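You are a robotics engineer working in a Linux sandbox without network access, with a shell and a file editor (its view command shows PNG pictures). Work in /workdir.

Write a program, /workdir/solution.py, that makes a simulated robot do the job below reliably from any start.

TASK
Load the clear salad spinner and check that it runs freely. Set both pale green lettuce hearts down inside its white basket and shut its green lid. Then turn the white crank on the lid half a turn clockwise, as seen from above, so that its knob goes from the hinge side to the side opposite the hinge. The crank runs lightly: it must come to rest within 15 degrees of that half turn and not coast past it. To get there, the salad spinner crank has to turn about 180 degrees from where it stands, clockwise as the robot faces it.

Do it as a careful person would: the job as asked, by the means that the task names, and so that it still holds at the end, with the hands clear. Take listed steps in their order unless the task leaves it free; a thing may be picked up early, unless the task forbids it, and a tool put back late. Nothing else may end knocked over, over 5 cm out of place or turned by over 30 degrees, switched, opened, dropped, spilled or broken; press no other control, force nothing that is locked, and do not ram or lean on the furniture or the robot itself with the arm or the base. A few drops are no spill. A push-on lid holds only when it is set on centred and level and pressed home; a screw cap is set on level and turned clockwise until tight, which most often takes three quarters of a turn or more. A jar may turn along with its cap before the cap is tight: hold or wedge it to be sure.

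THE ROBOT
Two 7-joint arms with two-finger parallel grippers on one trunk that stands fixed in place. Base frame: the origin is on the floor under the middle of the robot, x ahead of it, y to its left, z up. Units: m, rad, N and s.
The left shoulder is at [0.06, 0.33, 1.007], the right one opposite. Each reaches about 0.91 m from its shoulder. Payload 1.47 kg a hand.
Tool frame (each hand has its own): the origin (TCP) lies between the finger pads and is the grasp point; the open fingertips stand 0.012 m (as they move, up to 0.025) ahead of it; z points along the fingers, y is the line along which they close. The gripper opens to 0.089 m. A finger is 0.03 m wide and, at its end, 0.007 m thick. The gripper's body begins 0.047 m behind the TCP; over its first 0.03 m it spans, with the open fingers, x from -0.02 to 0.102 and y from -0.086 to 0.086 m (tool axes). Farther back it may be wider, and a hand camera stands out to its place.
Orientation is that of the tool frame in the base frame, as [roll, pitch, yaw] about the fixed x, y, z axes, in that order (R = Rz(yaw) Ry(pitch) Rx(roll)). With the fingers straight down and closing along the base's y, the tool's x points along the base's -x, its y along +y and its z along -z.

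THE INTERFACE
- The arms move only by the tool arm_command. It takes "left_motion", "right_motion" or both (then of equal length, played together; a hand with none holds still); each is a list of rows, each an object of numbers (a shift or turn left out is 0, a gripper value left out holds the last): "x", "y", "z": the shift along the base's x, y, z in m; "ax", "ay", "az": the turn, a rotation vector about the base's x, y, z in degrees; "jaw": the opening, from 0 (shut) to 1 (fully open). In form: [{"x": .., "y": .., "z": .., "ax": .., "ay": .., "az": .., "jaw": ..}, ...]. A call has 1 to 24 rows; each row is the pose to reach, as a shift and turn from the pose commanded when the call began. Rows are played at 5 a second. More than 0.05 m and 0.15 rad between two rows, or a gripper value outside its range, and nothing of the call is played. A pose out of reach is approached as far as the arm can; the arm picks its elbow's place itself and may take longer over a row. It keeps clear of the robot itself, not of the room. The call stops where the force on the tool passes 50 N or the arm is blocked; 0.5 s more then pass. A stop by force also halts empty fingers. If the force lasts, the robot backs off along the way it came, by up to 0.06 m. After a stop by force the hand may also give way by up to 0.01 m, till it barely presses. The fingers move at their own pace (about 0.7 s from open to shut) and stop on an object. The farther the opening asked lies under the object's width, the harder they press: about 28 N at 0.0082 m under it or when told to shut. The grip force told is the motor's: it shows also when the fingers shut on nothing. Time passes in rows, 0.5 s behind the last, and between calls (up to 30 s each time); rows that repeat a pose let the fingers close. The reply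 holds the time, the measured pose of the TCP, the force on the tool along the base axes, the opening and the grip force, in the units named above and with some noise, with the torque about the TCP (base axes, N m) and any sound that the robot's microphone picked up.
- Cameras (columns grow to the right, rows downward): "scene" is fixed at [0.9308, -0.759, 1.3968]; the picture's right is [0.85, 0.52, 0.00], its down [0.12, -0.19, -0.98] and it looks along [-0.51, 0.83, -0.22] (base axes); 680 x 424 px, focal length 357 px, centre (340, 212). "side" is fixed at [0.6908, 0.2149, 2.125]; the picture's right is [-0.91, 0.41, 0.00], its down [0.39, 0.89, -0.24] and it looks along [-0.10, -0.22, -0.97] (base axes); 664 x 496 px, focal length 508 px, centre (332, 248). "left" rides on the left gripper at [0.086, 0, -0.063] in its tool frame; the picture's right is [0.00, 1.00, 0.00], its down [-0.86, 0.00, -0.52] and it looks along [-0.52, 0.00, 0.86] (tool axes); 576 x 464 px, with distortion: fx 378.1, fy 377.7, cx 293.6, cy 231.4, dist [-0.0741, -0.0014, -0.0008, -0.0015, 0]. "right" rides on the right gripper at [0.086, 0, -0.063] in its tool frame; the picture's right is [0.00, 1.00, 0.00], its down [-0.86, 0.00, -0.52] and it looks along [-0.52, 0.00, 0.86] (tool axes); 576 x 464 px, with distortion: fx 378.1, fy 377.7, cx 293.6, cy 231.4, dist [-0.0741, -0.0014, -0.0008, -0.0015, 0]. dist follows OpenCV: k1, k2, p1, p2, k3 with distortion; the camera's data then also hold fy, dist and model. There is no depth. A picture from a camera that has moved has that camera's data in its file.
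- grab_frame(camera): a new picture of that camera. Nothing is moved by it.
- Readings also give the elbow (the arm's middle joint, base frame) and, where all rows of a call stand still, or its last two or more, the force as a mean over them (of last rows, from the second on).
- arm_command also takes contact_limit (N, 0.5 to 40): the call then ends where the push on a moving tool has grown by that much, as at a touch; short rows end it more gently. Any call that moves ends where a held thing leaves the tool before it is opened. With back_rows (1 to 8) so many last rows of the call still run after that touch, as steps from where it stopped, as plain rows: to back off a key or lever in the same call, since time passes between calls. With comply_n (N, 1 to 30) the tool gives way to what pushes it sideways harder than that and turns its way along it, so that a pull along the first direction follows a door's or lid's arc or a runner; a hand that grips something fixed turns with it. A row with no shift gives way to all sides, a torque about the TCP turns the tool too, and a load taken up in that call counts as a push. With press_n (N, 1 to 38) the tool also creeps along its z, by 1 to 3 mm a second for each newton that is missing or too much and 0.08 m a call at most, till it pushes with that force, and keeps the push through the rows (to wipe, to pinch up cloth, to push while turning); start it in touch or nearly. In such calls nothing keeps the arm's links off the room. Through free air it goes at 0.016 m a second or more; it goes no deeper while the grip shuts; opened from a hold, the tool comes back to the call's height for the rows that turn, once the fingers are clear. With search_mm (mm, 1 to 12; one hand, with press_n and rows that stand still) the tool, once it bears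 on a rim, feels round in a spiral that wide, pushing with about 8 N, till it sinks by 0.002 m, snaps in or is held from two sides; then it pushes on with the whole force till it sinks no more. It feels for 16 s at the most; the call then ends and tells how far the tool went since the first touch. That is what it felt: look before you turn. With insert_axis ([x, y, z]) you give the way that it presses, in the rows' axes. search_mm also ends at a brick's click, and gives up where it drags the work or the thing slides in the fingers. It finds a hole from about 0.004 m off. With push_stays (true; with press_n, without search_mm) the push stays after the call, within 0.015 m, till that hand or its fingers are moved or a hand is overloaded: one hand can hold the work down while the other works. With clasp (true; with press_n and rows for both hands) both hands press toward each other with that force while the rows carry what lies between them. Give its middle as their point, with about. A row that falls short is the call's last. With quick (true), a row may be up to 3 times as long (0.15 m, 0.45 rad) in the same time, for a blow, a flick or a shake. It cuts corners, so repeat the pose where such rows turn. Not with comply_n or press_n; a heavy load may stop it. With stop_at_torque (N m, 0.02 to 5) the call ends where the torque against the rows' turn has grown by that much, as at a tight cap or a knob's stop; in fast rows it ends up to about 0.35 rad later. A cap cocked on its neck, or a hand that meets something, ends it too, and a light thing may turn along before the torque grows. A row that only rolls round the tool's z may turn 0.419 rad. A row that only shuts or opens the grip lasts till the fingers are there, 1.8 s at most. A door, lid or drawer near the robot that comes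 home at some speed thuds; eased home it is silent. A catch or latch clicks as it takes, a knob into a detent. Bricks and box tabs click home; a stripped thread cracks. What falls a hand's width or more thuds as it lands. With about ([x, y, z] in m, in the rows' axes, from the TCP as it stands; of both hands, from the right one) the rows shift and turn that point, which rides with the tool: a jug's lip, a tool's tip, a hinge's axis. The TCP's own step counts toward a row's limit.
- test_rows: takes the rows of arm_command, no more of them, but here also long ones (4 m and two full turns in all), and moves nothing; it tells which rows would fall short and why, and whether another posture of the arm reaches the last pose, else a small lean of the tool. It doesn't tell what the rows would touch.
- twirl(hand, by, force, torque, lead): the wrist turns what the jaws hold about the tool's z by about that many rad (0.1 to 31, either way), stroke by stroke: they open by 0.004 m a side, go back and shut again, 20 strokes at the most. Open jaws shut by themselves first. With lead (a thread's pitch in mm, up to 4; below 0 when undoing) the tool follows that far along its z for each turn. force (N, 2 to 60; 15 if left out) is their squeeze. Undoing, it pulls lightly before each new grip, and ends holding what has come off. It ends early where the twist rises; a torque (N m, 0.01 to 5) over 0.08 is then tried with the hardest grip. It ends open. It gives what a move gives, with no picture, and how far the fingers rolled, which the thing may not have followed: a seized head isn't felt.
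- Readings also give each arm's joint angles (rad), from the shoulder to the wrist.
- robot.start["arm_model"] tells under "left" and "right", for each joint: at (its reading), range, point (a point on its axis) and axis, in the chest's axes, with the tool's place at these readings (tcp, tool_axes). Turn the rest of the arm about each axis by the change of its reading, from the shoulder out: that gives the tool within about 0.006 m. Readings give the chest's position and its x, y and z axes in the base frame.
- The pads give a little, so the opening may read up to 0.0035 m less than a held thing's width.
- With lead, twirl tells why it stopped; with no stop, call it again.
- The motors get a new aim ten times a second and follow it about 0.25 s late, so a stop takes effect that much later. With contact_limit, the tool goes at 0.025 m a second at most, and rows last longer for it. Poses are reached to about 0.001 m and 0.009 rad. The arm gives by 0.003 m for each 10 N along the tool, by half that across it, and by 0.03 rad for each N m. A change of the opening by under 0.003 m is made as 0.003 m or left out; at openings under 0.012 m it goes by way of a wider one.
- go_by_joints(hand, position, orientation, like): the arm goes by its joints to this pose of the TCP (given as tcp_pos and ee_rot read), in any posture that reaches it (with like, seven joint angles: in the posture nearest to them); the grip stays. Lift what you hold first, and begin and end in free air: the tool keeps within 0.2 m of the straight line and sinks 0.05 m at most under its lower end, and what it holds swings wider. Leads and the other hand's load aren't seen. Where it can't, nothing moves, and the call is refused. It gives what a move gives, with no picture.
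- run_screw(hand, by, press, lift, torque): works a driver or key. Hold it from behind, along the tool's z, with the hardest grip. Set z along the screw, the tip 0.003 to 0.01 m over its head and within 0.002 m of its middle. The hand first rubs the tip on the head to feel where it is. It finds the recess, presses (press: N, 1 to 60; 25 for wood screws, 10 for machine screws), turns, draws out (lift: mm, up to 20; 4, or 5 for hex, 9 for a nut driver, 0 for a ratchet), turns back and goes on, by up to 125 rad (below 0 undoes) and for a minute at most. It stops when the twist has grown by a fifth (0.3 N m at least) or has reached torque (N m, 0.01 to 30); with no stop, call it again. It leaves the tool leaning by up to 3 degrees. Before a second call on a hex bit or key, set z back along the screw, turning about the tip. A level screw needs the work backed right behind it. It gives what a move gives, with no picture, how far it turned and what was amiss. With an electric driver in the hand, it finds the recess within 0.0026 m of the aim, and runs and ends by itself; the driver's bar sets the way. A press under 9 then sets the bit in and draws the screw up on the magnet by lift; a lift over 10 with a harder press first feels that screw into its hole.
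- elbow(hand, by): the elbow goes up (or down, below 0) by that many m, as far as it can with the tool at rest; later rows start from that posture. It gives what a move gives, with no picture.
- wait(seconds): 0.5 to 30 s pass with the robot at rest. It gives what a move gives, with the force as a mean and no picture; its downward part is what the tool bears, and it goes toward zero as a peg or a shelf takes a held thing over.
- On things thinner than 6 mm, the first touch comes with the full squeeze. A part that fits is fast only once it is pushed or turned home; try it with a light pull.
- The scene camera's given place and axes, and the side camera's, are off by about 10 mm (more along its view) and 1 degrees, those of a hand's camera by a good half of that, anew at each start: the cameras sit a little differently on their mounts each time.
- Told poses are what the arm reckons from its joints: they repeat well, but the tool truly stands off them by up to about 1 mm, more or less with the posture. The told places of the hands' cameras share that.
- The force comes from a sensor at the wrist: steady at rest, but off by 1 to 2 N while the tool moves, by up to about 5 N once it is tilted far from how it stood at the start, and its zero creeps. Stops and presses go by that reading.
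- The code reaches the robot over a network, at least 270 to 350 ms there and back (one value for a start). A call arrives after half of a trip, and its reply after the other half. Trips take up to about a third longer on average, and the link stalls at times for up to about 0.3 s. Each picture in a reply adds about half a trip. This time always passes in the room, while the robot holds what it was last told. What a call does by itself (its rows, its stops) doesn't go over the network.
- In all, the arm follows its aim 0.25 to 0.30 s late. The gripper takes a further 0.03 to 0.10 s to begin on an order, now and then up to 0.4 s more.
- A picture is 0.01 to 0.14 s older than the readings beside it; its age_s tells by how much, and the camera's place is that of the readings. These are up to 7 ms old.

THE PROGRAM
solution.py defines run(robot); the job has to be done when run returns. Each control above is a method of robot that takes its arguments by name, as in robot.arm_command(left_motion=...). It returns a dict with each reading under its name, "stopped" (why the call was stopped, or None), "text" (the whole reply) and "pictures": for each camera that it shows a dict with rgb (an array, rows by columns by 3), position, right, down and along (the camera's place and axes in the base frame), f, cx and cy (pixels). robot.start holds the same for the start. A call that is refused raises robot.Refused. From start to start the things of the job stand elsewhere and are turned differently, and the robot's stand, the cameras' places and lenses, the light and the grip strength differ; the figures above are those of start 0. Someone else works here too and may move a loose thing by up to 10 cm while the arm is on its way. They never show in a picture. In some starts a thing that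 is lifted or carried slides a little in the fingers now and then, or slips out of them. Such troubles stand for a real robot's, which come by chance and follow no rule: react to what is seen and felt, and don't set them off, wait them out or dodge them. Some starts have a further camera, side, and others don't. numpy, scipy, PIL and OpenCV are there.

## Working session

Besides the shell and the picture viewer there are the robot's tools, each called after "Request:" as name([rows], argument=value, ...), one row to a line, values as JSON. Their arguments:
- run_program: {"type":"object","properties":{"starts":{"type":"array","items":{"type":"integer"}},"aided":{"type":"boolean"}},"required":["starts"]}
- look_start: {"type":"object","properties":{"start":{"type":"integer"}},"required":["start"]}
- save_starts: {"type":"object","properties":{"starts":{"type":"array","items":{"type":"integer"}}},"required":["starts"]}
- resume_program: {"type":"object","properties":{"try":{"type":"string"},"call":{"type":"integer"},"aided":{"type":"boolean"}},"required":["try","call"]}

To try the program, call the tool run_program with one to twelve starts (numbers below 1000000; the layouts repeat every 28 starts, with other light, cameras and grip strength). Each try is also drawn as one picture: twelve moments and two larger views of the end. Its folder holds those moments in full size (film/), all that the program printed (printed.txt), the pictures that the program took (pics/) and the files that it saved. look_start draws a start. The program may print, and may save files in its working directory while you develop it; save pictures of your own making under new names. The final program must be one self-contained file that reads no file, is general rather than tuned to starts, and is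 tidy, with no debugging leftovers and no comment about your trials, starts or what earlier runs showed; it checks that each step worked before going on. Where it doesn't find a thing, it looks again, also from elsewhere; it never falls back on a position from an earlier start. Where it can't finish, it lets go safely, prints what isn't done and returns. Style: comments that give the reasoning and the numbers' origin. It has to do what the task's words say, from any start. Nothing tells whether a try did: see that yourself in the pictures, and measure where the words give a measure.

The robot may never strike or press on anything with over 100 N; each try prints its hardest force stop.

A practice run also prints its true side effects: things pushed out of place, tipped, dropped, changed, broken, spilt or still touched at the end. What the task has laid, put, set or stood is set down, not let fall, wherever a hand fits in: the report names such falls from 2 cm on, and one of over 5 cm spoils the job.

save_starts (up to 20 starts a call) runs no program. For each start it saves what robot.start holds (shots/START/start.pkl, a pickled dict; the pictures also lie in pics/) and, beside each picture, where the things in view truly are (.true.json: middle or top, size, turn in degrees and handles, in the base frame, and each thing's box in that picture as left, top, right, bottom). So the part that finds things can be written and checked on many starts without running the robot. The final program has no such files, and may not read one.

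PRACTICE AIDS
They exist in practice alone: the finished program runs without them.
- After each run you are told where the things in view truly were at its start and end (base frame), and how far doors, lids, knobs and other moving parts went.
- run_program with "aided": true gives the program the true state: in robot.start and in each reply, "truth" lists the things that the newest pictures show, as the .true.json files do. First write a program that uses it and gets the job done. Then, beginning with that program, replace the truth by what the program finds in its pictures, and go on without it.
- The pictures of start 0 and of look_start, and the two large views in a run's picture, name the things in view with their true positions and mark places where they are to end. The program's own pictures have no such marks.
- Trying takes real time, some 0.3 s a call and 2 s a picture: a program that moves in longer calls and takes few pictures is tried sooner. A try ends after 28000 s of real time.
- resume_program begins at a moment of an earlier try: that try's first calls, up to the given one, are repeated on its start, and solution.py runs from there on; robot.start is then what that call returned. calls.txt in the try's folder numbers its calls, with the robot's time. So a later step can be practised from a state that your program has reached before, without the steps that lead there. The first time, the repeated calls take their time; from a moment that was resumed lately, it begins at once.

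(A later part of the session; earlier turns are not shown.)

```bash
cd /workdir; cat dev/parts/70_job.py
```

```text
# ---------------------------------------------------------------- the job

def note(*words):
    pass


class Job:
    """The three steps in their order; each is checked, and tried afresh after trouble."""

    def __init__(self, robot):
        self.robot = robot
        self.room = Room()
        self.arms = [Arm(robot, self.room, hand) for hand in HANDS]
        self.spinner = self.clutter = None
        self.outside = []  # hearts on the counter, as last seen
        self.inside = []  # hearts in the basket
        self.laid = 0  # how many of those were set down by hand
        self.last_laid = None  # the middle of the latest one
        self.unsure = False  # whether the basket may hold something else by now
        self.failed = []  # poses at which the hand met something
        self.turned = 0.0  # the crank's turn so far, degrees clockwise from the hinge
        self.undone = ['set both lettuce hearts down in the basket', 'shut the lid', 'turn the crank']

    def run(self):
        self.survey()
        for step, words in zip((self.load, self.shut_lid, self.turn_crank), list(self.undone)):
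            try:
                step()
                self.undone.remove(words)
            except (Trouble, self.robot.Refused) as trouble:
                # A heart that fell in and can't be taken again is no reason to leave the rest undone.
                if step != self.load or len(self.inside) < 2:
                    raise
                print(f'A heart stays as it fell into the basket: {trouble}.')

    def retrying(self, attempt, tries):
        """Repeat an attempt until it tells that its step is done, or the same trouble comes three times running."""
        troubles = []
        for _ in range(tries):
            try:
                if attempt():
                    return
                troubles = []
            except (Trouble, self.robot.Refused) as trouble:
                troubles.append(str(trouble))
                if troubles[-3:] == [str(trouble)] * 3 and not isinstance(trouble, Slip):
                    raise
                print('Trying again:', trouble)
                self.withdraw()
        raise Trouble('it took too many tries')

    # Moving about

    def nearest(self, place):
        return min(self.arms, key=lambda arm: np.linalg.norm(place - arm.shoulder))

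    def travel(self, arm, goal, opening=None, load=None, **options):
        """Go to a pose through free air, with the other arm out of the way."""
        self.make_way(arm)
        self.steer(arm, goal, opening, load, **options)

    def make_way(self, arm):
        for other in self.arms:
            if other is not arm:
                self.park(other)

    def steer(self, arm, goal, opening=None, load=None, **options):
        balls = hand_balls(arm.reading('width'))
        balls = np.vstack([balls] + [more for more in (load, opening and hand_balls(opening)) if np.ndim(more)])
        for route in plan_route(arm, goal, balls, self.spinner, self.clutter)[:6]:
            if arm.can_follow(route):
                return arm.go(route, opening, **options)
        raise Trouble(f'the {arm.hand} arm found no way to a pose')

    def park(self, arm):
        """Bring the arm home, and into its plain posture if its shoulder or wrist has turned over on the way."""
        if np.abs(arm.pose - arm.home)[:3].max() > 0.01 or np.abs(arm.pose - arm.home)[3:].max() > 5:
            try:
                if self.spinner is None:
                    arm.go([arm.home])
                else:
                    self.steer(arm, arm.home)
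            except Trouble:
                # Joint moves swing wide, so first get as far up and back as this posture allows.
                with contextlib.suppress(Trouble):
                    arm.follow([np.r_[arm.home[:3], arm.pose[3:]]])
                arm.unwind()
        joints = arm.reading('joint angles')
        if joints[1] > 0 or abs(joints[2]) > 1.3 or abs(joints[4]) > 1.3 or joints[5] < 0.3:
            with contextlib.suppress(self.robot.Refused):
                arm.unwind()

    def withdraw(self):
        """Take both hands home."""
        for arm in self.arms:
            self.park(arm)

    def back_out(self, arm, by=0.05):
        """After trouble close to things, leave the way the fingers point."""
        with contextlib.suppress(Trouble):
            arm.follow([backed(arm.pose, by)], step=0.02)

    # Looking

    def survey(self):
        """Look over the counter, from farther out and round if the spinner or a heart is still missing."""
        # Offsets from the shoulder (ahead, outward), heading (outward) and pitch of each look, 0.45 m over the counter.
        rounds = ([(0.24, 0.09, 45, 50), (0.39, 0.03, -5, 50), (0.36, -0.11, -40, 65)],
                  [(0.1, 0.22, 90, 45), (0.3, 0.22, 30, 55), (0.45, 0.1, 10, 65), (0.42, -0.1, -20, 45)])
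        views = []
        if not self.room.views:
            for arm in self.arms:
                self.room.add(View(self.room, arm.hand, self.robot.start['pictures'][arm.hand], arm.reading('width')))
                # Unroll the wrist while the fingers still hang down.
                arm.go([make_pose(arm.home[:3] - 0.02 * UP, np.clip(arm.pose[5], -90, 90)), arm.home])
        for looks in rounds:
            for arm in self.arms:
                for ahead, aside, heading, pitch in looks:
                    pose = make_pose(arm.shoulder + [ahead, aside * arm.side, 0.353], heading * arm.side, pitch)
                    if self.spinner is None:
                        arm.go([pose], FULL_OPENING)
                    elif clearance(self.spinner.distance, hand_balls(FULL_OPENING), pose)[0] > 0.03:
                        self.travel(arm, pose, FULL_OPENING)
                    views.append(arm.look())
                self.park(arm)
            self.spinner = search_spinner(self.room, views) or self.spinner
            if self.spinner is not None:
                self.clutter = Clutter(self.room)
                self.clutter.carve(self.room.views, self.spinner)
                self.outside = [heart for heart in gather_hearts(views, self.spinner)
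                                if np.linalg.norm(heart.centre - self.nearest(heart.centre).shoulder) < ARM_REACH]
                note('survey', self.spinner.state, [h.centre for h in self.outside], self.room.counter)
                if len(self.outside) + len(self.inside) >= 2:
                    return
        if self.spinner is None:
            raise Trouble('the open salad spinner was not found')

    def look_down(self, arm, target, height, keep=()):
        self.travel(arm, plan_view(arm, target, height, self.spinner, self.clutter, keep), FULL_OPENING)
        return arm.look()

    def look_at_lid(self, arm, angles):
        """Measure the spinner anew from before its lid; returns the picture."""
        for turn, pitch, away in ((0, 0, 0.36), (20, -8, 0.42), (-20, -8, 0.42)):
            target = self.spinner.with_lid_at(angles[0]).on_lid([0.135, 0, 0])
            pose = make_pose(target, self.spinner.hinge + turn - 15 * arm.side, 40 + 0.55 * angles[0] + pitch)
            pose = shifted(pose, -axes_of(pose) @ (CAMERA_PLACE + away * CAMERA_AXES[:, 2]))
            self.travel(arm, lean_to_reach(arm, pose), FULL_OPENING)
            view = arm.look()
            if self.track(view, angles):
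                return view
        raise Trouble('the spinner was not found again')

    def track(self, view, angles):
        found = track_spinner(self.spinner, view, angles)
        note('track', found and found.state)
        self.spinner = found or self.spinner
        return found is not None

    def look_in_basket(self, arm):
        floor = self.spinner.centre + FLOOR_HEIGHT * UP
        self.inside = hearts_in_basket(self.look_down(arm, floor, 0.3, floor + ring(0.06, 4)), self.spinner)
        note('inside', [(p.centre, p.area) for p in self.inside])

    # The lettuce

    def load(self):
        self.retrying(self.load_one, 12)

    def load_one(self):
        """Set one more heart down in the basket: one from the counter, or one that slipped and fell in."""
        self.look_at_lid(self.nearest((self.outside or [self.spinner])[0].centre), [self.spinner.angle])
        if self.unsure:
            self.take_stock()
        if self.laid == 2:
            return True
        if len(self.inside) == self.laid and not self.outside:
            self.survey()
            if not self.outside:
                raise Trouble('a lettuce heart was not found')
        self.unsure = True
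        loose = sorted(self.inside, key=lambda heart: self.laid and np.linalg.norm(heart.centre - self.last_laid))
        grasp, shaft = self.wedge_round(loose[self.laid:]) if loose[self.laid:] else self.reach_for(self.outside.pop(0))
        self.carry(grasp, shaft)
        self.laid += 1
        self.last_laid = placed(grasp.load, shaft[-1])[0, 1]
        self.look_in_basket(grasp.arm)
        if len(self.inside) < self.laid:
            raise Trouble('the heart is not seen in the basket')
        self.last_laid = closest(self.inside, self.last_laid).centre
        self.unsure = False
        return self.laid == 2

    def take_stock(self):
        """After trouble, see what lies in the basket."""
        self.look_in_basket(self.nearest(self.spinner.centre))
        self.laid = min(self.laid, len(self.inside))
        # A falling heart can knock the other aside; then there is no telling which was set down.
        if len(self.inside) == 2 and self.laid == 1:
            if sum(np.linalg.norm(heart.centre - self.last_laid) < 0.012 for heart in self.inside) != 1:
                self.laid = 0

    def choose(self, heart):
        """The best grasp on a heart that the arm can follow all the way, with its shaft into the basket."""
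        others = [other for other in self.inside if other is not heart]
        for grasp in plan_grasps(self.arms, heart, others + self.outside, self.spinner, self.clutter, self.failed)[:12]:
            self.make_way(grasp.arm)
            if grasp.arm.can_follow([grasp.hover, grasp.pose]):
                for shaft in itertools.islice(plan_setting_down(grasp, others, self.spinner, self.failed), 3):
                    if grasp.arm.can_follow([grasp.hover, *shaft]):
                        note('grasp', grasp.arm.hand, grasp.pose, grasp.hover, grasp.opening, grasp.pitch, grasp.side)
                        note('shaft', shaft[0], shaft[-1])
                        return grasp, shaft
        return None

    def wedge_round(self, hearts):
        """Work the open fingers down round one of these hearts in the basket; what lies in their way gives."""
        plan = next(filter(None, map(self.choose, sorted(hearts, key=lambda heart: -heart.area))), None)
        if plan is None:
            raise Trouble('no grasp reaches the heart')
        grasp = plan[0]
        self.failed.append(grasp.pose)
        self.travel(grasp.arm, grasp.hover, grasp.opening)
        grasp.arm.follow([grasp.pose], contact_limit=6, step=0.01)
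        return plan

    def reach_for(self, heart):
        """Put the open fingers round a heart on the counter, following it if it is moved meanwhile."""
        for attempt in range(4):
            view = self.look_down(self.nearest(heart.centre), heart.centre, 0.27, heart.centre + ring(0.04, 4))
            self.clutter.carve([view], self.spinner)
            seen = closest(hearts_on_counter(view, self.spinner), heart.centre)
            if seen is None or np.linalg.norm(seen.centre - heart.centre) > 0.16:
                raise Trouble('a heart is no longer where it was')
            moved, heart = np.linalg.norm(seen.centre - heart.centre), seen
            note('heart', heart.centre, heart.area, heart.whole, moved)
            if moved > 0.03:
                continue
            plan = self.choose(heart)
            if plan is None:
                raise Trouble('no grasp reaches the heart')
            grasp = plan[0]
            arm = grasp.arm
            self.travel(arm, grasp.hover, grasp.opening)
            # A heart that lay still since the last attempt needs no further looks, which its brown spot can upset.
            settled = attempt > 0 and moved < 0.003
            if not (settled or self.still_there(arm, heart)):
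                continue
            touched = arm.follow([grasp.pose], contact_limit=2.5, step=0.01)
            # A touch within 6 mm of the goal still leaves the pads on the heart's middle.
            if np.linalg.norm((arm.pose - grasp.pose)[:3]) > 0.006:
                self.failed.append(grasp.pose)
            elif settled or self.still_there(arm, heart):
                if touched:
                    arm.go([backed(arm.pose, 0.003)])
                return plan
            arm.go([grasp.hover], step=0.02)
        raise Trouble('the fingers did not get round the heart')

    def still_there(self, arm, heart):
        """Whether a new picture shows lettuce within the heart's outline, as far as the fingers let it be seen."""
        view = arm.look(learn=False)
        spots = heart.centre + 0.75 * (heart.outline - heart.centre)
        share = view.sample(lettuce_mask(view, self.spinner), spots)[view.sample(view.clear, spots)]
        note('still', len(share) / len(spots), share.mean() if len(share) else None)
        return len(share) > 0 and share.mean() > 0.7

    def squeeze(self, arm):
        """Close on the heart with about 5 N: ten times its weight, and under the 7 N that dent soft food."""
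        stiffness = 2300  # N/m, of pads and lettuce together
        step = 0.003  # the least that the gripper makes
        opening = arm.reading('width')
        while opening > 0.031:  # no heart is narrower
            opening -= step
            force = arm.jaw(opening)
            if force > 3.5:
                return
            if force > 0.7:
                # A whole further step would press too hard; a finer one has to start from wider open.
                touch = opening + force / stiffness
                arm.jaw(touch + 0.001)
                opening = touch - 0.0022
                if arm.jaw(opening) > 3:
                    return
        raise Trouble('the fingers closed on no heart')

    def hold(self, arm):
        if arm.reading('gripper_force') < 1:
            raise Slip('the heart slipped out of the fingers')

    def carry(self, grasp, shaft):
        """Take the heart, lower it until the basket bears it, and let go."""
        arm = grasp.arm
        retreat = [grasp.hover]
        try:
            self.squeeze(arm)
            arm.go([lifted(grasp)], step=0.02)
            self.hold(arm)
            if grasp.in_basket:
                arm.go([shaft[-2]], step=0.015)
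            else:
                retreat = []
                self.travel(arm, shaft[0], load=grasp.load, step=0.03)
            retreat = shaft[::-1]
            self.hold(arm)
            below = [pose for pose in shaft if pose[2] < arm.pose[2] - 0.01]
            arm.follow([*below, shifted(shaft[-1], -0.012 * UP)], contact_limit=2, step=0.01)
            self.hold(arm)
            note('landed', arm.pose[2] - shaft[-1][2])
            # Any higher than half a heart, and the hand has met the bowl; a heart on the other one may stay there.
            if arm.pose[2] - shaft[-1][2] > 0.02 and not grasp.in_basket:
                self.failed.append(shaft[-1])
                raise Trouble('the heart met something above the floor of the basket')
        except (Trouble, self.robot.Refused):
            if arm.reading('gripper_force') > 1 and not grasp.in_basket:
                self.rise(arm, retreat)
                self.put_back(grasp)
                retreat = [grasp.hover]
            raise
        finally:
            arm.jaw(min(arm.reading('width') + 0.01, grasp.opening))
            self.rise(arm, retreat)

    def rise(self, arm, poses):
        """Go up through those of the poses that lie above the hand."""
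        above = [pose for pose in poses if pose[2] > arm.pose[2] + 0.005]
        if above:
            arm.go(above, step=0.015)

    def put_back(self, grasp):
        """Set a heart that is still held down where it came from."""
        self.travel(grasp.arm, grasp.hover, load=grasp.load, step=0.03)
        grasp.arm.follow([shifted(grasp.pose, -0.005 * UP)], contact_limit=2, step=0.01)

    # The lid

    def shut_lid(self):
        self.retrying(self.work_lid, 8)

    def work_lid(self):
        """Do the next part of shutting, going by the angle at which the lid is seen."""
        arm = self.nearest(self.spinner.centre)
        self.look_at_lid(arm, [self.spinner.angle, *range(0, 101, 10)])
        try:
            if self.spinner.angle > 70:
                self.pull_lid(arm)
            elif self.spinner.angle > 8:
                self.lower_lid(arm)
            else:
                return self.press_lid(arm)
        except Trouble:
            arm.jaw(0.076)
            self.back_out(arm, 0.06)
            raise
        return False

    def pull_lid(self, arm):
        """Grip the tab across its width and draw the lid over to 60 degrees, where the hinge's friction holds it.

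        The tab's faces can't be reached while it stands upright.  The hand turns along with the lid,
        since a tab that has to twist between the pads works its way out.
        """
        def stroke(pitch):
            return np.array([backed(make_pose(self.spinner.with_lid_at(angle).on_lid([TAB_END - 0.006, 0, 0.002]),
                                              self.spinner.hinge, pitch + 0.65 * (self.spinner.angle - angle)), 0.004)
                             for angle in np.linspace(self.spinner.angle, 60, 11)])
        # The lowest pitch in reach keeps the wrist from bending backward.
        pitch = next((p for p in range(70, 121, 5) if arm.spare(stroke(p)).min() > 0.012), 120)
        self.travel(arm, backed(stroke(pitch)[0], 0.12), 0.08)
        self.confirm_lid(arm)
        poses = stroke(pitch)
        arm.go([backed(poses[0], 0.05)])
        arm.go([poses[0]], contact_limit=4, step=0.01)
        if arm.jaw(TAB_WIDTH - 0.003) < 3:
            raise Trouble('the fingers closed on no tab')
        arm.go(poses[1:])
        self.spinner = self.spinner.with_lid_at(60)
        arm.jaw(0.076)
        arm.go([backed(poses[-1], 0.09)], step=0.02)

    def confirm_lid(self, arm):
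        """Check from close by that the spinner stands where the plan has it, and refine that."""
        before = self.spinner
        if self.track(arm.look(learn=False), [before.angle]):
            change = np.abs(self.spinner.state - before.state)
            if change[:2].max() > 0.015 or change[2:].max() > 6:
                raise Trouble('the spinner has moved')

    def lower_lid(self, arm):
        """Cage the tab loosely by its faces and ease the lid down onto its catch.

        The upper finger pushes at first; below about 35 degrees the lid would fall, and rests on the lower one.
        With a pitch of 58 degrees the tab stays within 32 degrees of the fingers all the way,
        where it takes up 0.021 m of the 0.03 m opening.
        """
        side = min((1, -1), key=lambda s: abs(self.spinner.hinge + 90 * s - arm.outward(self.spinner.centre)))

        def cage(angle):
            place = self.spinner.with_lid_at(angle).on_lid([TAB_END - 0.006, 0, 0.002])
            return backed(make_pose(place, self.spinner.hinge + 90 * side, 0, -58 * side), 0.016)
        self.travel(arm, backed(cage(self.spinner.angle), 0.1), 0.06)
        self.confirm_lid(arm)
        arm.go([cage(self.spinner.angle)], contact_limit=4, step=0.01)
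        arm.jaw(0.03)
        # The catch bears the lid at 2.5 degrees.
        arm.go([cage(angle) for angle in np.arange(self.spinner.angle - 3, 8, -3)] + [cage(8)])
        arm.go([cage(3)], step=0.005)
        self.spinner = self.spinner.with_lid_at(2.5)
        arm.jaw(0.055)
        arm.go([backed(cage(3), 0.08)], step=0.02)

    def press_lid(self, arm):
        """Press the lid through its catch, no harder than it takes.

        The spot is 0.1 m from the middle: near the catch, yet over the bowl's foot so that nothing tips.
        """
        spot = self.spinner.centre - 0.1 * toward(self.spinner.hinge) + LID_TOP * UP
        pose = lean_to_reach(arm, make_pose(spot + 0.07 * UP, arm.outward(spot)), 0.012)
        axes = axes_of(pose)
        # The TCP's place when the lowest corner of the shut fingertips meets the shut lid.
        seated = backed(np.r_[spot + 0.015 * abs(axes[2, 0]) * UP, pose[3:]], tip_length(0))
        above = shifted(seated, 0.04 * UP)
        self.travel(arm, above, 0.0)
        arm.follow([shifted(seated, -0.008 * UP)], contact_limit=3, step=0.01)
        arm.heard = ''
        shut = False
        for force in (10, 16, 23, 30, 38):
            arm.command([{'z': 0.0}] * 6, arm.pose[5], press_n=force)
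            # On its catch the lid stands 0.01 m higher at this spot, and yields 0.004 m before it snaps.
            rise = arm.pose[2] - seated[2]
            note('press', force, rise, arm.heard)
            shut = abs(rise) < 0.003 or ('click' in arm.heard and abs(rise) < 0.006)
            if shut or rise < 0:
                break
        arm.go([above], step=0.02)
        if not shut:
            raise Trouble('the lid did not go home')
        self.spinner = self.spinner.with_lid_at(0)
        return True

    # The crank

    def turn_crank(self):
        self.retrying(self.work_crank, 10)

    def work_crank(self):
        """Measure how far the crank has come; if that isn't half a turn, move it on."""
        arm = self.nearest(self.spinner.centre)
        for height, back in ((0.3, 0.02), (0.34, 0.06)):
            middle = self.spinner.centre + LID_TOP * UP - back * toward(self.spinner.hinge)
            view = self.look_down(arm, middle, height)
            knob = find_knob(self.spinner, view) if self.track(view, [0]) else None
            if knob is not None:
                break
        else:
            self.look_at_lid(arm, [0])
            raise Trouble("the crank's knob was not found")
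        # Counted from the hinge, so that it holds even if the bowl has turned on the counter.
        self.turned += wrap(self.spinner.hinge - knob - self.turned)
        note('knob', knob, self.turned)
        if abs(self.turned - 180) < 5:
            return True
        # Clockwise from above, headings fall.  Aim a degree short rather than past the mark.
        for share in (1, 0.5, 0.25):
            turn = -(179 - self.turned) * share
            for arm, poses, opening in plan_strokes(self.arms, self.spinner, knob, turn)[:6]:
                above = lean_to_reach(arm, shifted(poses[0], 0.06 * way_out(poses[0])), 0.01)
                self.make_way(arm)
                if arm.can_follow([above, *poses]):
                    note('stroke', arm.hand, poses[0], poses[-1], opening)
                    self.stroke(arm, above, poses, opening)
                    self.turned -= turn
                    return False
        raise Trouble('no stroke reaches the knob')

    def stroke(self, arm, above, poses, opening):
        self.travel(arm, above, opening + 0.02)
        try:
            arm.go([poses[0]], contact_limit=3, step=0.01)
            arm.jaw(opening)
            # At 15 degrees a second the basket's friction stops the crank as soon as the push ends.
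            arm.go(poses[1:], step=0.0033, contact_limit=10)
        finally:
            arm.jaw(opening + 0.02)
            with contextlib.suppress(Trouble):
                arm.follow([lean_to_reach(arm, shifted(arm.pose, 0.06 * way_out(arm.pose)), 0.01)], step=0.02)


def run(robot):
    job = Job(robot)
    try:
        job.run()
    except (Trouble, robot.Refused) as trouble:
        print(f'Stopped: {trouble}.')
    try:
        job.withdraw()
    except (Trouble, robot.Refused) as trouble:
        print(f'The hands could not be taken home: {trouble}.')
    print(f'Not done: {"; ".join(job.undone)}.' if job.undone else
          'Done: both hearts are in the basket, the lid is shut and the crank has made half a turn.')
```

```bash
cd /workdir; cat dev/parts/00_head.py dev/parts/60_plan.py; cat dev/devsolution.py; cat dev/lg.sh
```

```text
"""Load the salad spinner with both lettuce hearts, shut its lid and give the crank half a turn."""
import contextlib
import itertools
from collections import namedtuple

import cv2
import numpy as np
from scipy.ndimage import distance_transform_edt, map_coordinates
from scipy.optimize import least_squares
from scipy.spatial.transform import Rotation

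HANDS = ('left', 'right')
UP = np.array([0.0, 0.0, 1.0])
FULL_OPENING = 0.089
ARM_REACH = 0.91
HOVER = 0.075  # the last stretch to a heart, gone slowly; its start has the fingertips 0.035 m over the heart

# The hand camera's place and axes (right, down, along) in the tool frame, from the robot's description.
CAMERA_PLACE = np.array([0.086, 0.0, -0.063])
CAMERA_AXES = np.array([[0, 1, 0], [-0.855, 0, -0.519], [-0.519, 0, 0.855]]).T

COUNTER_GUESS = 0.91  # a kitchen counter's usual height; refitted from the pictures
COUNTER_TINT = np.array([1.0, 0.86, 0.62])  # its beige, hue 38 degrees: the pictures' white balance
PLAN_AREA = ((-0.1, 1.15), (-1.0, 1.0))  # x and y that the arms can reach, with a border
PLAN_STEP = 0.0016  # about one pixel of a hand camera at 0.6 m
MATCH_BACK = 8  # how many earlier pictures a new one is matched with

# The spinner's make, measured in calibrated pictures; heights are above the counter (m).
FLOOR_HEIGHT = 0.016  # the basket's floor
BOWL_SECTION = ((0, 0.016), (0.083, 0.016), (0.102, 0.112), (0.12, 0.125), (0.1, 0))  # radius, height
PIVOT_OFFSET, PIVOT_HEIGHT = 0.128, 0.13  # the hinge's axis, from the centre
LID_RADIUS, LID_FACES = 0.124, (-0.004, 0.009)  # faces: from the plane through the hinge's axis
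TAB_END, TAB_WIDTH, TAB_FACES = 0.279, 0.056, (-0.003, 0.007)  # the handle opposite the hinge
LID_TOP = 0.143  # the middle of the shut lid, which is a little domed
CRANK_RADIUS, CRANK_ARM_HEIGHT = 0.06, 0.159
KNOB_WIDTH, KNOB_TOP = 0.026, 0.197
HEART_RADIUS, HEART_LENGTH = 0.022, 0.085


def tip_length(opening):
    """How far the fingertips stand ahead of the TCP: the fingers swing on links, 12 mm when open."""
    return float(np.interp(opening, [0, 0.05, 0.068, 0.089], [0.025, 0.022, 0.019, 0.012]))


# ---------------------------------------------------------------- planning

Grasp = namedtuple('Grasp', 'arm pose hover opening load pitch side in_basket')


def hand_balls(opening):
    """The hand as balls (x, y, z, radius) in the tool frame, from its description and its outline in pictures."""
    tip, half = tip_length(opening), opening / 2
    # The knuckles swing out and back as the fingers open.
    knuckle = np.array([np.interp(opening, [0, 0.05, 0.068, 0.089], ends)
                        for ends in ([0.052, 0.074, 0.081, 0.088], [-0.04, -0.053, -0.06, -0.07])]) - [0.012, 0]
    balls = []
    for side in (-1, 1):
        for x in (-0.011, 0, 0.011):
            balls += [(x, side * (half + 0.0035), tip - back, 0.004) for back in (0.004, 0.012)]
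            balls += [(x * 0.85, side * (half + 0.006), tip - back, 0.006) for back in (0.022, 0.033)]
        link = np.vstack([np.linspace([half + 0.011, tip - 0.046], knuckle, 4), (knuckle + [0.04, -0.095]) / 2])
        balls += [(x, side * y, z, 0.012) for x in (-0.006, 0.006) for y, z in link]
        balls += [(0, side * 0.034, -0.067, 0.02), (0, side * 0.025, -0.095, 0.03), (0, side * 0.016, -0.128, 0.038)]
        balls += [(0.092, side * 0.007, -0.078, 0.023)]  # camera
        balls += [(-0.046, side * 0.008, z, 0.014) for z in (-0.094, -0.11)]  # box on the other side
    balls += [(0, 0, -0.067, 0.02), (0.062, 0, -0.103, 0.017), (0, 0, -0.165, 0.04), (0, 0, -0.21, 0.045),
              (0, 0, -0.255, 0.05)]
    return np.array(balls)


def placed(balls, poses):
    """Centres of tool-frame balls at each pose."""
    poses = np.atleast_2d(poses)
    return poses[:, None, :3] + balls[:, :3] @ axes_of(poses).transpose(0, 2, 1)


def clearance(distance, balls, poses):
    """Least gap at each pose between the balls and what this distance function stands for."""
    return (distance(placed(balls, poses)) - balls[:, 3]).min(1)


def lacking(gap, wanted):
    """Cost that grows from 0 at the wanted gap to 1 at a touch, and on beyond it."""
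    return np.maximum(1 - gap / wanted, 0) ** 2


def lean_to_reach(arm, pose, spare=0.015):
    """The pose with its fingers leant away from the shoulder as little as the arm's reach needs."""
    leans = np.arange(0, 50, 1.0)[:, None] * np.r_[0, 0, 0, toward(arm.outward(pose))[:2], 0]
    enough = arm.spare(pose + leans) >= spare
    return pose + leans[enough.argmax()]


def way_out(poses):
    """The most upright direction in the plane of the fingers: along it, they pass either side of a thing."""
    closing = axes_of(poses)[..., 1]
    way = UP - closing[..., 2:] * closing
    return way / np.linalg.norm(way, axis=-1, keepdims=True)


def plan_route(arm, goal, balls, spinner, clutter):
    """Poses from where the arm is to the goal: straight, or over waypoints higher up and nearer the shoulder."""
    start = arm.pose
    routes = [[goal]]
    for rise, pull in itertools.product((0, 0.05, 0.12, 0.2), (0, 0.08, 0.16)):
        top = min(max(start[2], goal[2]) + rise, max(arm.home[2], start[2], goal[2]))
        ends = [np.r_[pose[:2] - pull * toward(arm.outward(pose))[:2], top, pose[3:]] for pose in (start, goal)]
        routes += [[lean_to_reach(arm, pose) for pose in via] + [goal]
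                   for via in ([ends[0]], [ends[1]], ends, [(ends[0] + ends[1]) / 2])]
    routes.append([arm.home, goal])

    def cost(route):
        steps = in_steps([start] + route, 0.015, 6)
        gap = clearance(spinner.distance, balls, steps)
        low = (placed(balls, steps)[..., 2] - balls[:, 3]).min(1) - spinner.room.counter
        return (10 * lacking(gap, 0.025).sum() + 10 * lacking(low, 0.02).sum() + 100 * (arm.spare(steps) < 0.004).sum()
                + 0.5 * np.minimum(lacking(clearance(clutter.distance, balls, steps), 0.025), 2).sum()
                + 0.04 * len(steps))

    return sorted(routes, key=cost)


def plan_view(arm, target, height, spinner, clutter, keep=()):
    """A pose from which the hand's camera looks down on the target from this height, past the points to keep in sight."""
    out = arm.outward(target)
    offsets = np.vstack([np.zeros(3), ring(0.04, 6), ring(0.08, 8), ring(0.13, 8)])
    poses = np.array([make_pose(target + offset + height * UP, out + turn, pitch) for offset in offsets
                      for turn in (-60, -30, 0, 30, 60) for pitch in (25, 31, 38, 45, 55)])
    axes, cameras = axes_of(poses), poses[:, :3].copy()
    poses[:, :3] -= axes @ CAMERA_PLACE
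    sight = np.einsum('nij,ni->nj', axes @ CAMERA_AXES, target - cameras)
    # The fingers begin 14 degrees below the picture's middle, so the target belongs a little above it.
    off_centre = np.hypot(sight[:, 0] / sight[:, 2], sight[:, 1] / sight[:, 2] + 0.03)
    balls = hand_balls(FULL_OPENING)
    cost = (20 * off_centre ** 2 + 10 * (np.linalg.norm((cameras - target)[:, :2], axis=1) / height) ** 2
            + 0.003 * np.abs(poses[:, 5] - out) + 100 * (arm.spare(poses) < 0.015)
            + 20 * lacking(clearance(spinner.distance, balls, poses), 0.04)
            + np.minimum(lacking(clearance(clutter.distance, balls, poses), 0.03), 2))
    for point in keep:
        line = point + np.linspace(0.1, 0.9, 17)[:, None, None] * (cameras - point)
        cost += 2 * lacking(spinner.distance(line).min(0), 0.015)
    return poses[cost.argmin()]


def to_hearts(hearts):
    """Distance function of lying hearts, each taken as balls along its length."""
    middles = [np.full(3, 9.0)]  # far away, for when there is no heart
    for heart in hearts:
        flat = (heart.outline - heart.centre)[:, :2]
        along = np.linalg.eigh(np.cov(flat.T))[1][:, 1]
        ends = np.percentile(flat @ along, [0, 100]) + [HEART_RADIUS, -HEART_RADIUS]
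        middles += list(heart.centre + np.outer(np.linspace(*ends, 4), np.r_[along, 0]))
    return lambda points: np.min([np.linalg.norm(points - middle, axis=-1) for middle in middles], 0) - HEART_RADIUS


def plan_grasps(arms, heart, others, spinner, clutter, failed):
    """Ways to take a heart across its narrow side, the best first; those like a failed one come late."""
    flat = heart.outline - heart.centre
    narrow = min(np.arange(0, 180, 2), key=lambda h: np.ptp(flat @ toward(h)))
    body = heart.centre + np.outer((-0.02, 0, 0.02), toward(narrow - 90))
    to_others = to_hearts(others)
    in_basket = spinner.holds(heart.centre)
    # In the basket room is short: a finger may come down on the heart's flank and wedge it off the wall.
    wanted, depth, rise, wedges = (0.006, 0.008, 0.12, (0, 0.008, 0.014)) if in_basket else (0.015, 0.013, HOVER, (0,))
    pitch, side = np.array(list(itertools.product(range(-30, 46, 5), range(-28, 29, 4)))).T
    options = []
    for turn, wedge in itertools.product((0, -12, 12, -24, 24), wedges):
        along, across = toward(narrow + turn - 90), toward(narrow + turn)
        # The pads are 0.03 m wide: centre them on the outline that they will meet, but open for all of it.
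        between = flat[np.abs(flat @ along) < 0.015] @ across
        middle = heart.centre + across * (between.max() + between.min()) / 2
        opening = min(2 * np.abs((heart.outline - middle) @ across).max() + 0.016, FULL_OPENING)
        middle += wedge * across * np.sign((spinner.centre - middle) @ across)
        balls = hand_balls(opening)
        # The fingers grow longer as they close.
        tips = np.vstack([balls[balls[:, 2] > 0], hand_balls(2 * HEART_RADIUS)[balls[:, 2] > 0]])
        for arm, flip in itertools.product(arms, (-90, 90)):
            out = arm.outward(middle)
            heading = out + wrap(narrow + turn + flip - out)
            poses = np.array([make_pose(middle, heading, p, s) for p, s in zip(pitch, side)])
            fingers = axes_of(poses)[:, :, 2]
            # The tips go past the heart's middle by the depth, or less where they would come within 4 mm of its floor.
            poses[:, :3] += fingers * (depth - tip_length(opening))
            low = (placed(tips, poses)[..., 2] - tips[:, 3]).min(1) - (heart.centre[2] - HEART_RADIUS)
            short = np.maximum(0.004 - low, 0) / -fingers[:, 2]
            poses[:, :3] -= fingers * short[:, None]
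            if arm.spare(poses).max() < 0.008:
                continue
            for ways in (-fingers, way_out(poses)):
                stages = [poses + np.c_[ways * lift, 0 * ways] for lift in np.linspace(0, rise, 5)]
                gap = np.min([clearance(spinner.distance, balls, stage) for stage in stages], 0)
                crowd = np.minimum(lacking(clearance(clutter.distance, balls, np.vstack(stages)), 0.015), 6)
                # The basket is best entered with the camera on the far side and some 20 degrees of pitch.
                cost = (15 * lacking(gap, wanted) + 0.25 * crowd.reshape(5, -1).sum(0) + (turn / 15) ** 2
                        + 0.1 * lacking(clearance(to_others, tips, poses), 0.004) + (wedge / 0.008) ** 2
                        + (short / 0.005) ** 2 + (side / 16) ** 2 + ((pitch - 12) / 25) ** 2
                        + ((heading - out) / 140) ** 2 + 2 * np.linalg.norm(middle - arm.shoulder))
                for bad in failed:
                    if np.linalg.norm(bad[:3] - middle) < 0.03:
                        cost += 6 * np.exp(-(((poses - bad)[:, 3:] / 15) ** 2).sum(1))
                reach = np.minimum(arm.spare(poses), arm.spare(stages[-1]))
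                fit = (gap > 0.002) & (short < depth - 0.001) & (reach > 0.008)
                for i in np.nonzero(fit)[0][np.argsort(cost[fit])[:2]]:
                    load = np.c_[(body - poses[i, :3]) @ axes_of(poses[i]), np.full(3, HEART_RADIUS)]
                    options.append((cost[i], Grasp(arm, poses[i], stages[-1][i], opening, load,
                                                   pitch[i], side[i], in_basket)))
    return [grasp for _, grasp in sorted(options, key=lambda option: option[0])]


def lifted(grasp):
    """Where a heart is raised to before it moves sideways: within the basket, just clear of the floor."""
    return grasp.pose + (grasp.hover - grasp.pose) * (0.25 if grasp.in_basket else 1)


def plan_setting_down(grasp, others, spinner, failed):
    """Shafts of poses, top to bottom, that rest the held heart on the basket's floor; the best first."""
    arm, load = grasp.arm, grasp.load
    balls = hand_balls(grasp.opening - 0.004)
    out = arm.outward(spinner.centre)
    spots = np.array([(x, y, 0) for x, y in itertools.product(np.arange(-0.045, 0.046, 0.0075), repeat=2)
                      if np.hypot(x, y) < 0.046])
    headings = grasp.pose[5] + np.arange(-45, 46, 15) if grasp.in_basket else out + np.arange(-135, 136, 15)
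    turns = np.array(list(itertools.product(headings, range(-20, 41, 5), range(-24, 25, 6))))
    bases = np.array([make_pose(np.zeros(3), *turn) for turn in turns])
    held = placed(load, bases)
    bases[:, :3] = spinner.centre - held[:, 1]
    bases[:, 2] += FLOOR_HEIGHT + HEART_RADIUS + held[:, 1, 2] - held[..., 2].min(1)
    # The heart should arrive as level as it lay, so that it has nowhere to fall when let go, and by a short way.
    effort = ((turns[:, 1] - grasp.pitch) / 20) ** 2 + ((turns[:, 2] - grasp.side) / 30) ** 2 + (turns[:, 2] / 25) ** 2
    effort += ((turns[:, 0] - grasp.pose[5]) / 120) ** 2 + 1000 * (arm.spare(bases) < 0)
    order = np.argsort(effort)[:250]
    poses = (bases[order, None] + np.c_[spots, 0 * spots]).reshape(-1, 6)
    cost = np.repeat(effort[order], len(spots))
    gap = clearance(spinner.distance, balls, poses)
    fit = (gap > 0.001) & (arm.spare(poses) > 0.008)
    poses, cost, gap = poses[fit], cost[fit], gap[fit]
    held = placed(load, poses)
    wall = BOWL_SECTION[1][0] - HEART_RADIUS - np.linalg.norm((held - spinner.centre)[..., :2], axis=2).max(1)
    cost += 8 * lacking(gap, 0.01) + 2 * lacking(wall, 0.004)
    if others:
        cost += 0.3 * lacking(clearance(to_hearts(others), np.vstack([load, balls[balls[:, 2] > -0.03]]), poses), 0.004)
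    else:
        # Two hearts fit side by side when the first lies 0.035 m off the middle.
        aside = np.abs(np.einsum('ni,ni->n', (held[:, 1] - spinner.centre) * [1, 1, 0], axes_of(poses)[:, :, 1]))
        cost += 6 * lacking(aside, 0.04)
    for bad in failed:
        cost += 6 * np.exp(-(((poses - bad) / [0.015, 0.015, 1, 20, 20, 30]) ** 2).sum(1))
    for i in np.argsort(cost)[:60]:
        # Straight up, leaning as the reach demands, till the heart is 0.03 m over the rim.
        shaft = np.array([lean_to_reach(arm, shifted(poses[i], lift * UP), 0.008) for lift in np.linspace(0.14, 0, 6)])
        steps = in_steps([*shaft, shaft[-2], lifted(grasp)] if grasp.in_basket else shaft, 0.01)
        if (arm.spare(steps).min() > 0.004
                and clearance(spinner.distance, balls, steps).min() > min(0.005, gap[i]) - 0.001):
            yield shaft


def plan_strokes(arms, spinner, start, turn):
    """(arm, poses, opening) that take the knob from its heading through this turn, the most upright first.

    The jaws are a loose cage, one finger ahead of the knob and one behind.  They needn't be square
    to its way: 25 degrees off at either end saves 50 degrees of the wrist's roll.
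    """
    engaged = 0.02  # how far the fingers reach down the 0.036 m knob
    options = []
    shares = np.linspace(0, 1, int(abs(turn) / 6) + 2)
    for arm, skew, offset in itertools.product(arms, (0, 12, 25), (-360, -180, 0, 180, 360)):
        skew = min(skew, abs(turn) / 2)
        headings = start + offset + turn * shares + np.sign(turn) * skew * (1 - 2 * shares)

        def cage(knobs):
            places = [spinner.knob(knob, KNOB_TOP - engaged / 2) for knob in knobs]
            poses = [lean_to_reach(arm, make_pose(place, h), 0.02) for place, h in zip(places, headings)]
            return np.array([backed(pose, tip_length(0.035) - engaged / 2) for pose in poses])
        poses = cage(start + turn * shares)
        # A cage that leans sideways takes up more of its own opening.
        tilts = np.abs(axes_of(poses)[:, 2, 1])
        needed = KNOB_WIDTH * np.sqrt(1 - tilts ** 2) + (engaged + 0.004) * tilts
        opening = needed.max() + 0.006
        lag = np.degrees((opening - needed[-1]) / 2 / np.cos(np.radians(skew)) / CRANK_RADIUS)
        poses = cage(start + (turn + np.sign(turn) * lag) * shares)
        gap = clearance(spinner.to_lid, hand_balls(opening + 0.02), poses).min()
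        if arm.spare(poses).min() > 0.008 and gap > 0.008 and tilts.max() < 0.5:
            wound = np.abs(poses[:, 5] - arm.outward(spinner.centre)).max()
            options.append((tilts.max() + 0.002 * skew + 0.002 * wound, (arm, poses, opening)))
    return [stroke for _, stroke in sorted(options, key=lambda option: option[0])]


import sys; sys.path.insert(0,'/workdir/dev')
import numpy as np
np.set_printoptions(precision=4,suppress=True,linewidth=250)
import sol, wrap as W
def run(robot):
    import signal
    def late(*a): raise TimeoutError('dev watchdog')
    signal.signal(signal.SIGALRM,late); signal.alarm(2400); signal.signal(signal.SIGVTALRM,late); signal.setitimer(signal.ITIMER_VIRTUAL,400)
    r=W.Spy(robot); sol.note=r.note
    try: sol.run(r)
    finally: r.save()
#!/bin/bash
# lg.sh RUN FROM TO : compact log
grep -v "test every\| look " /workdir/runs/$1/log.txt | grep -v " arm . 1  t" | sed -e 's/array(//g; s/np.float64//g; s/  */ /g; s/the force on the tool changed.*/touch/; s/\(\.[0-9]\{4\}\)[0-9]*/\1/g' | cut -c1-${4:-190} | sed -n $2,$3p
```

```bash
cd /workdir; cat dev/parts/30_hearts.py; ls runs | tail -30
```

```text
# ---------------------------------------------------------------- lettuce and clutter

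Heart = namedtuple('Heart', 'centre outline area whole')


def lettuce_mask(view, spinner):
    """Pale green pixels.  The dumpling press is as green but has a saturation under 0.25."""
    hue, saturation, value = view.colours(1.5)
    mask = (hue > 51) & (hue < 100) & (saturation > 0.3) & (value > 0.06) & view.clear & ~spinner.hides(view)
    mask = cv2.morphologyEx(mask.astype(np.uint8), cv2.MORPH_OPEN, np.ones((5, 5), np.uint8))
    return cv2.morphologyEx(mask, cv2.MORPH_CLOSE, np.ones((5, 5), np.uint8))


def centroid(outline):
    moments = cv2.moments(outline[:, :2].astype(np.float32) * 1000)
    return np.r_[np.array([moments['m10'], moments['m01']]) / moments['m00'] / 1000, outline[0, 2]]


def lettuce_patches(view, spinner, floor):
    """Each pale green patch, laid on the plane through the middle of a heart that lies on this floor."""
    place = view.pose()[0]
    open_view = np.pad(view.clear & ~spinner.hides(view), 1).astype(np.uint8)
    open_view = cv2.erode(open_view, np.ones((5, 5), np.uint8))[1:-1, 1:-1]
    patches = []
    for contour in cv2.findContours(lettuce_mask(view, spinner), cv2.RETR_EXTERNAL, cv2.CHAIN_APPROX_NONE)[0]:
        pixels = contour[:, 0]
        if len(pixels) < 30:
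            continue
        outline = view.meet(view.rays(pixels), floor + HEART_RADIUS)
        area = cv2.contourArea(outline[:, :2].astype(np.float32))
        if area < 0.0001:
            continue
        centre = centroid(outline)
        # Seen aslant, a round body's shadow on the plane is stretched by 1 / cosine along the view.
        sight = centre - place
        cosine = -sight[2] / np.linalg.norm(sight)
        if cosine < 0.45:
            continue
        way = toward(heading_of(sight))
        outline = outline - np.outer((outline - centre) @ way * (1 - cosine), way)
        whole = open_view[pixels[:, 1], pixels[:, 0]].mean() > 0.97
        patches.append(Heart(centre, outline, area * cosine, whole))
    return patches


def hearts_on_counter(view, spinner):
    """Patches of a heart's size (0.085 by 0.05 m, about 0.003 m2) outside the bowl."""
    hearts = []
    place = view.pose()[0]
    for patch in lettuce_patches(view, spinner, spinner.room.counter):
        width, length = sorted(cv2.minAreaRect(patch.outline[:, :2].astype(np.float32))[1])
        # The line of sight to lettuce in the basket goes on to meet this plane outside the bowl.
        in_basket = patch.centre + (place - patch.centre) * FLOOR_HEIGHT / (place - patch.centre)[2]
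        if (0.0014 < patch.area < 0.0048 and 0.024 < width < 0.068 and 0.045 < length < 0.11
                and patch.area > 0.55 * width * length
                and np.linalg.norm((in_basket - spinner.centre)[:2]) > 0.115):
            hearts.append(patch)
    return hearts


def hearts_in_basket(view, spinner):
    """The one or two hearts that the basket shows."""
    patches = [patch for patch in lettuce_patches(view, spinner, spinner.room.counter + FLOOR_HEIGHT)
               if patch.area > 0.0008 and spinner.holds(patch.centre)]
    patches.sort(key=lambda patch: -patch.area)
    return parted(patches[0]) if len(patches) == 1 else patches[:2]


def parted(patch):
    """The patch as it is, or as two hearts that touch: cut where that leaves the parts most nearly convex."""
    def hull(part):
        return cv2.contourArea(cv2.convexHull(part[:, :2].astype(np.float32)))

    outline = patch.outline[::max(len(patch.outline) // 60, 1)]
    cuts = [(outline[i:j + 1], np.vstack([outline[j:], outline[:i + 1]]))
            for i, j in itertools.combinations(range(len(outline)), 2)]
    cuts = [cut for cut in cuts if min(map(hull, cut)) > max(0.3 * patch.area, 0.0009)]
    if not cuts:
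        return [patch]
    cut = min(cuts, key=lambda cut: sum(map(hull, cut)) + 0.002 * np.linalg.norm(cut[0][0] - cut[0][-1]))
    # One heart shows 0.0031 m2 at most and is all but convex.
    if patch.area < 0.0037 and (patch.area < 0.003 or sum(map(hull, cut)) > 0.92 * hull(outline)):
        return [patch]
    parts = [np.vstack([part, np.linspace(part[-1], part[0], 12)[1:-1]]) for part in cut]
    return [Heart(centroid(part), part, hull(part), False) for part in parts]


def closest(hearts, place):
    return min(hearts, key=lambda heart: np.linalg.norm(heart.centre - place), default=None)


def gather_hearts(views, spinner):
    """Hearts over several pictures, the best attested first; each from its steepest whole view."""
    sightings = [(heart, view) for view in views for heart in hearts_on_counter(view, spinner)]
    sightings.sort(key=lambda s: (not s[0].whole, np.linalg.norm((s[0].centre - s[1].pose()[0])[:2])))
    groups = []
    for heart, _ in sightings:
        near = [g for g in groups if np.linalg.norm(g[0].centre - heart.centre) < 0.04]
        if near:
            near[0].append(heart)
        else:
            groups.append([heart])
    return [g[0] for g in sorted(groups, key=lambda g: -sum(1 + h.whole for h in g))]


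class Clutter:
    """Room taken by the other things, carved out of cubes: where a picture shows counter, nothing stands before it.

    It is a guess (glass is missed, flat things come out too tall), so it steers choices and forbids none.
    """
    STEP = 0.01
    LEVELS = 30

    def __init__(self, room):
        self.room = room
        self.corner = np.array([PLAN_AREA[0][0], PLAN_AREA[1][0], room.counter + self.STEP])
        shape = [round((high - low) / self.STEP) for low, high in PLAN_AREA] + [self.LEVELS]
        self.cubes = self.corner + self.STEP * np.moveaxis(np.indices(shape), 0, -1)
        self.empty = np.zeros(shape, bool)
        self.filled = np.zeros(shape, int)
        self.field = np.ones(shape)

    def carve(self, views, spinner):
        for view in views:
            hue, saturation, value = view.colours(3)
            counter = (np.abs(hue - 39) < 10) & (np.abs(saturation - 0.39) < 0.12) & (value > 0.15)
            counter |= (value > 0.9) & (saturation < 0.4) & (np.abs(hue - 48) < 18)  # where red is clipped
            counter |= cv2.dilate(lettuce_mask(view, spinner), np.ones((9, 9), np.uint8)) > 0
            counter = cv2.erode(cv2.medianBlur(counter.astype(np.uint8), 7), np.ones((5, 5), np.uint8))
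            verdict = (np.where(counter > 0, 1, -1) * view.clear).astype(np.int8)
            open_cubes = ~self.empty
            verdict = view.sample(verdict, self.cubes[open_cubes])
            self.filled[open_cubes] += verdict < 0
            self.empty[open_cubes] = verdict > 0
        # One picture gives only a cone; and things stand on the counter, so a gap ends a column.
        solid = np.cumprod(~self.empty & (self.filled >= 2), axis=2).astype(bool)
        # The spinner has its own, exact model.
        reach = self.cubes[:, :, 0] - spinner.centre
        solid[np.linalg.norm(reach[..., :2], axis=2) < 0.15] = False
        solid[spinner.to_lid(self.cubes[:, :, -5]) < 0.04] = False
        # Nearer than the nearest matched speckle lies the gap before the counter, whose floor is no thing.
        speckle = np.vstack([view.meet(rays, self.room.counter) for view, _, rays, _ in self.room.matches])
        bearing, distance = np.arctan2(self.cubes[:, :, 0, 1], self.cubes[:, :, 0, 0]), np.hypot(*speckle[:, :2].T)
        for middle in np.radians(np.arange(-175, 180, 10)):
            alike = np.abs(np.arctan2(speckle[:, 1], speckle[:, 0]) - middle) < 0.15
            edge = np.percentile(distance[alike], 3) if alike.any() else np.inf
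            solid[(np.abs(bearing - middle) < 0.088) & (np.hypot(*self.cubes[:, :, 0, :2].T).T < edge)] = False
        if solid.any():
            self.field = (distance_transform_edt(~solid) - 0.5) * self.STEP

    def distance(self, points):
        index = np.moveaxis((points - self.corner) / self.STEP, -1, 0)
        above = np.maximum(index[2] - self.LEVELS + 1, 0) * self.STEP
        return map_coordinates(self.field, index, order=1, mode='nearest') + above


015_start1
016_start0
016_start2
016_start3
016_start4
017_start2
018_start2
019_start2
020_start2
021_start2
022_start2
023_start2
024_start0
024_start5
024_start6
025_start0
025_start11
025_start12
025_start7
025_start8
025_start9
026_start14
026_start15
026_start17
027_start131
027_start132
027_start133
027_start134
027_start135
027_start136
```

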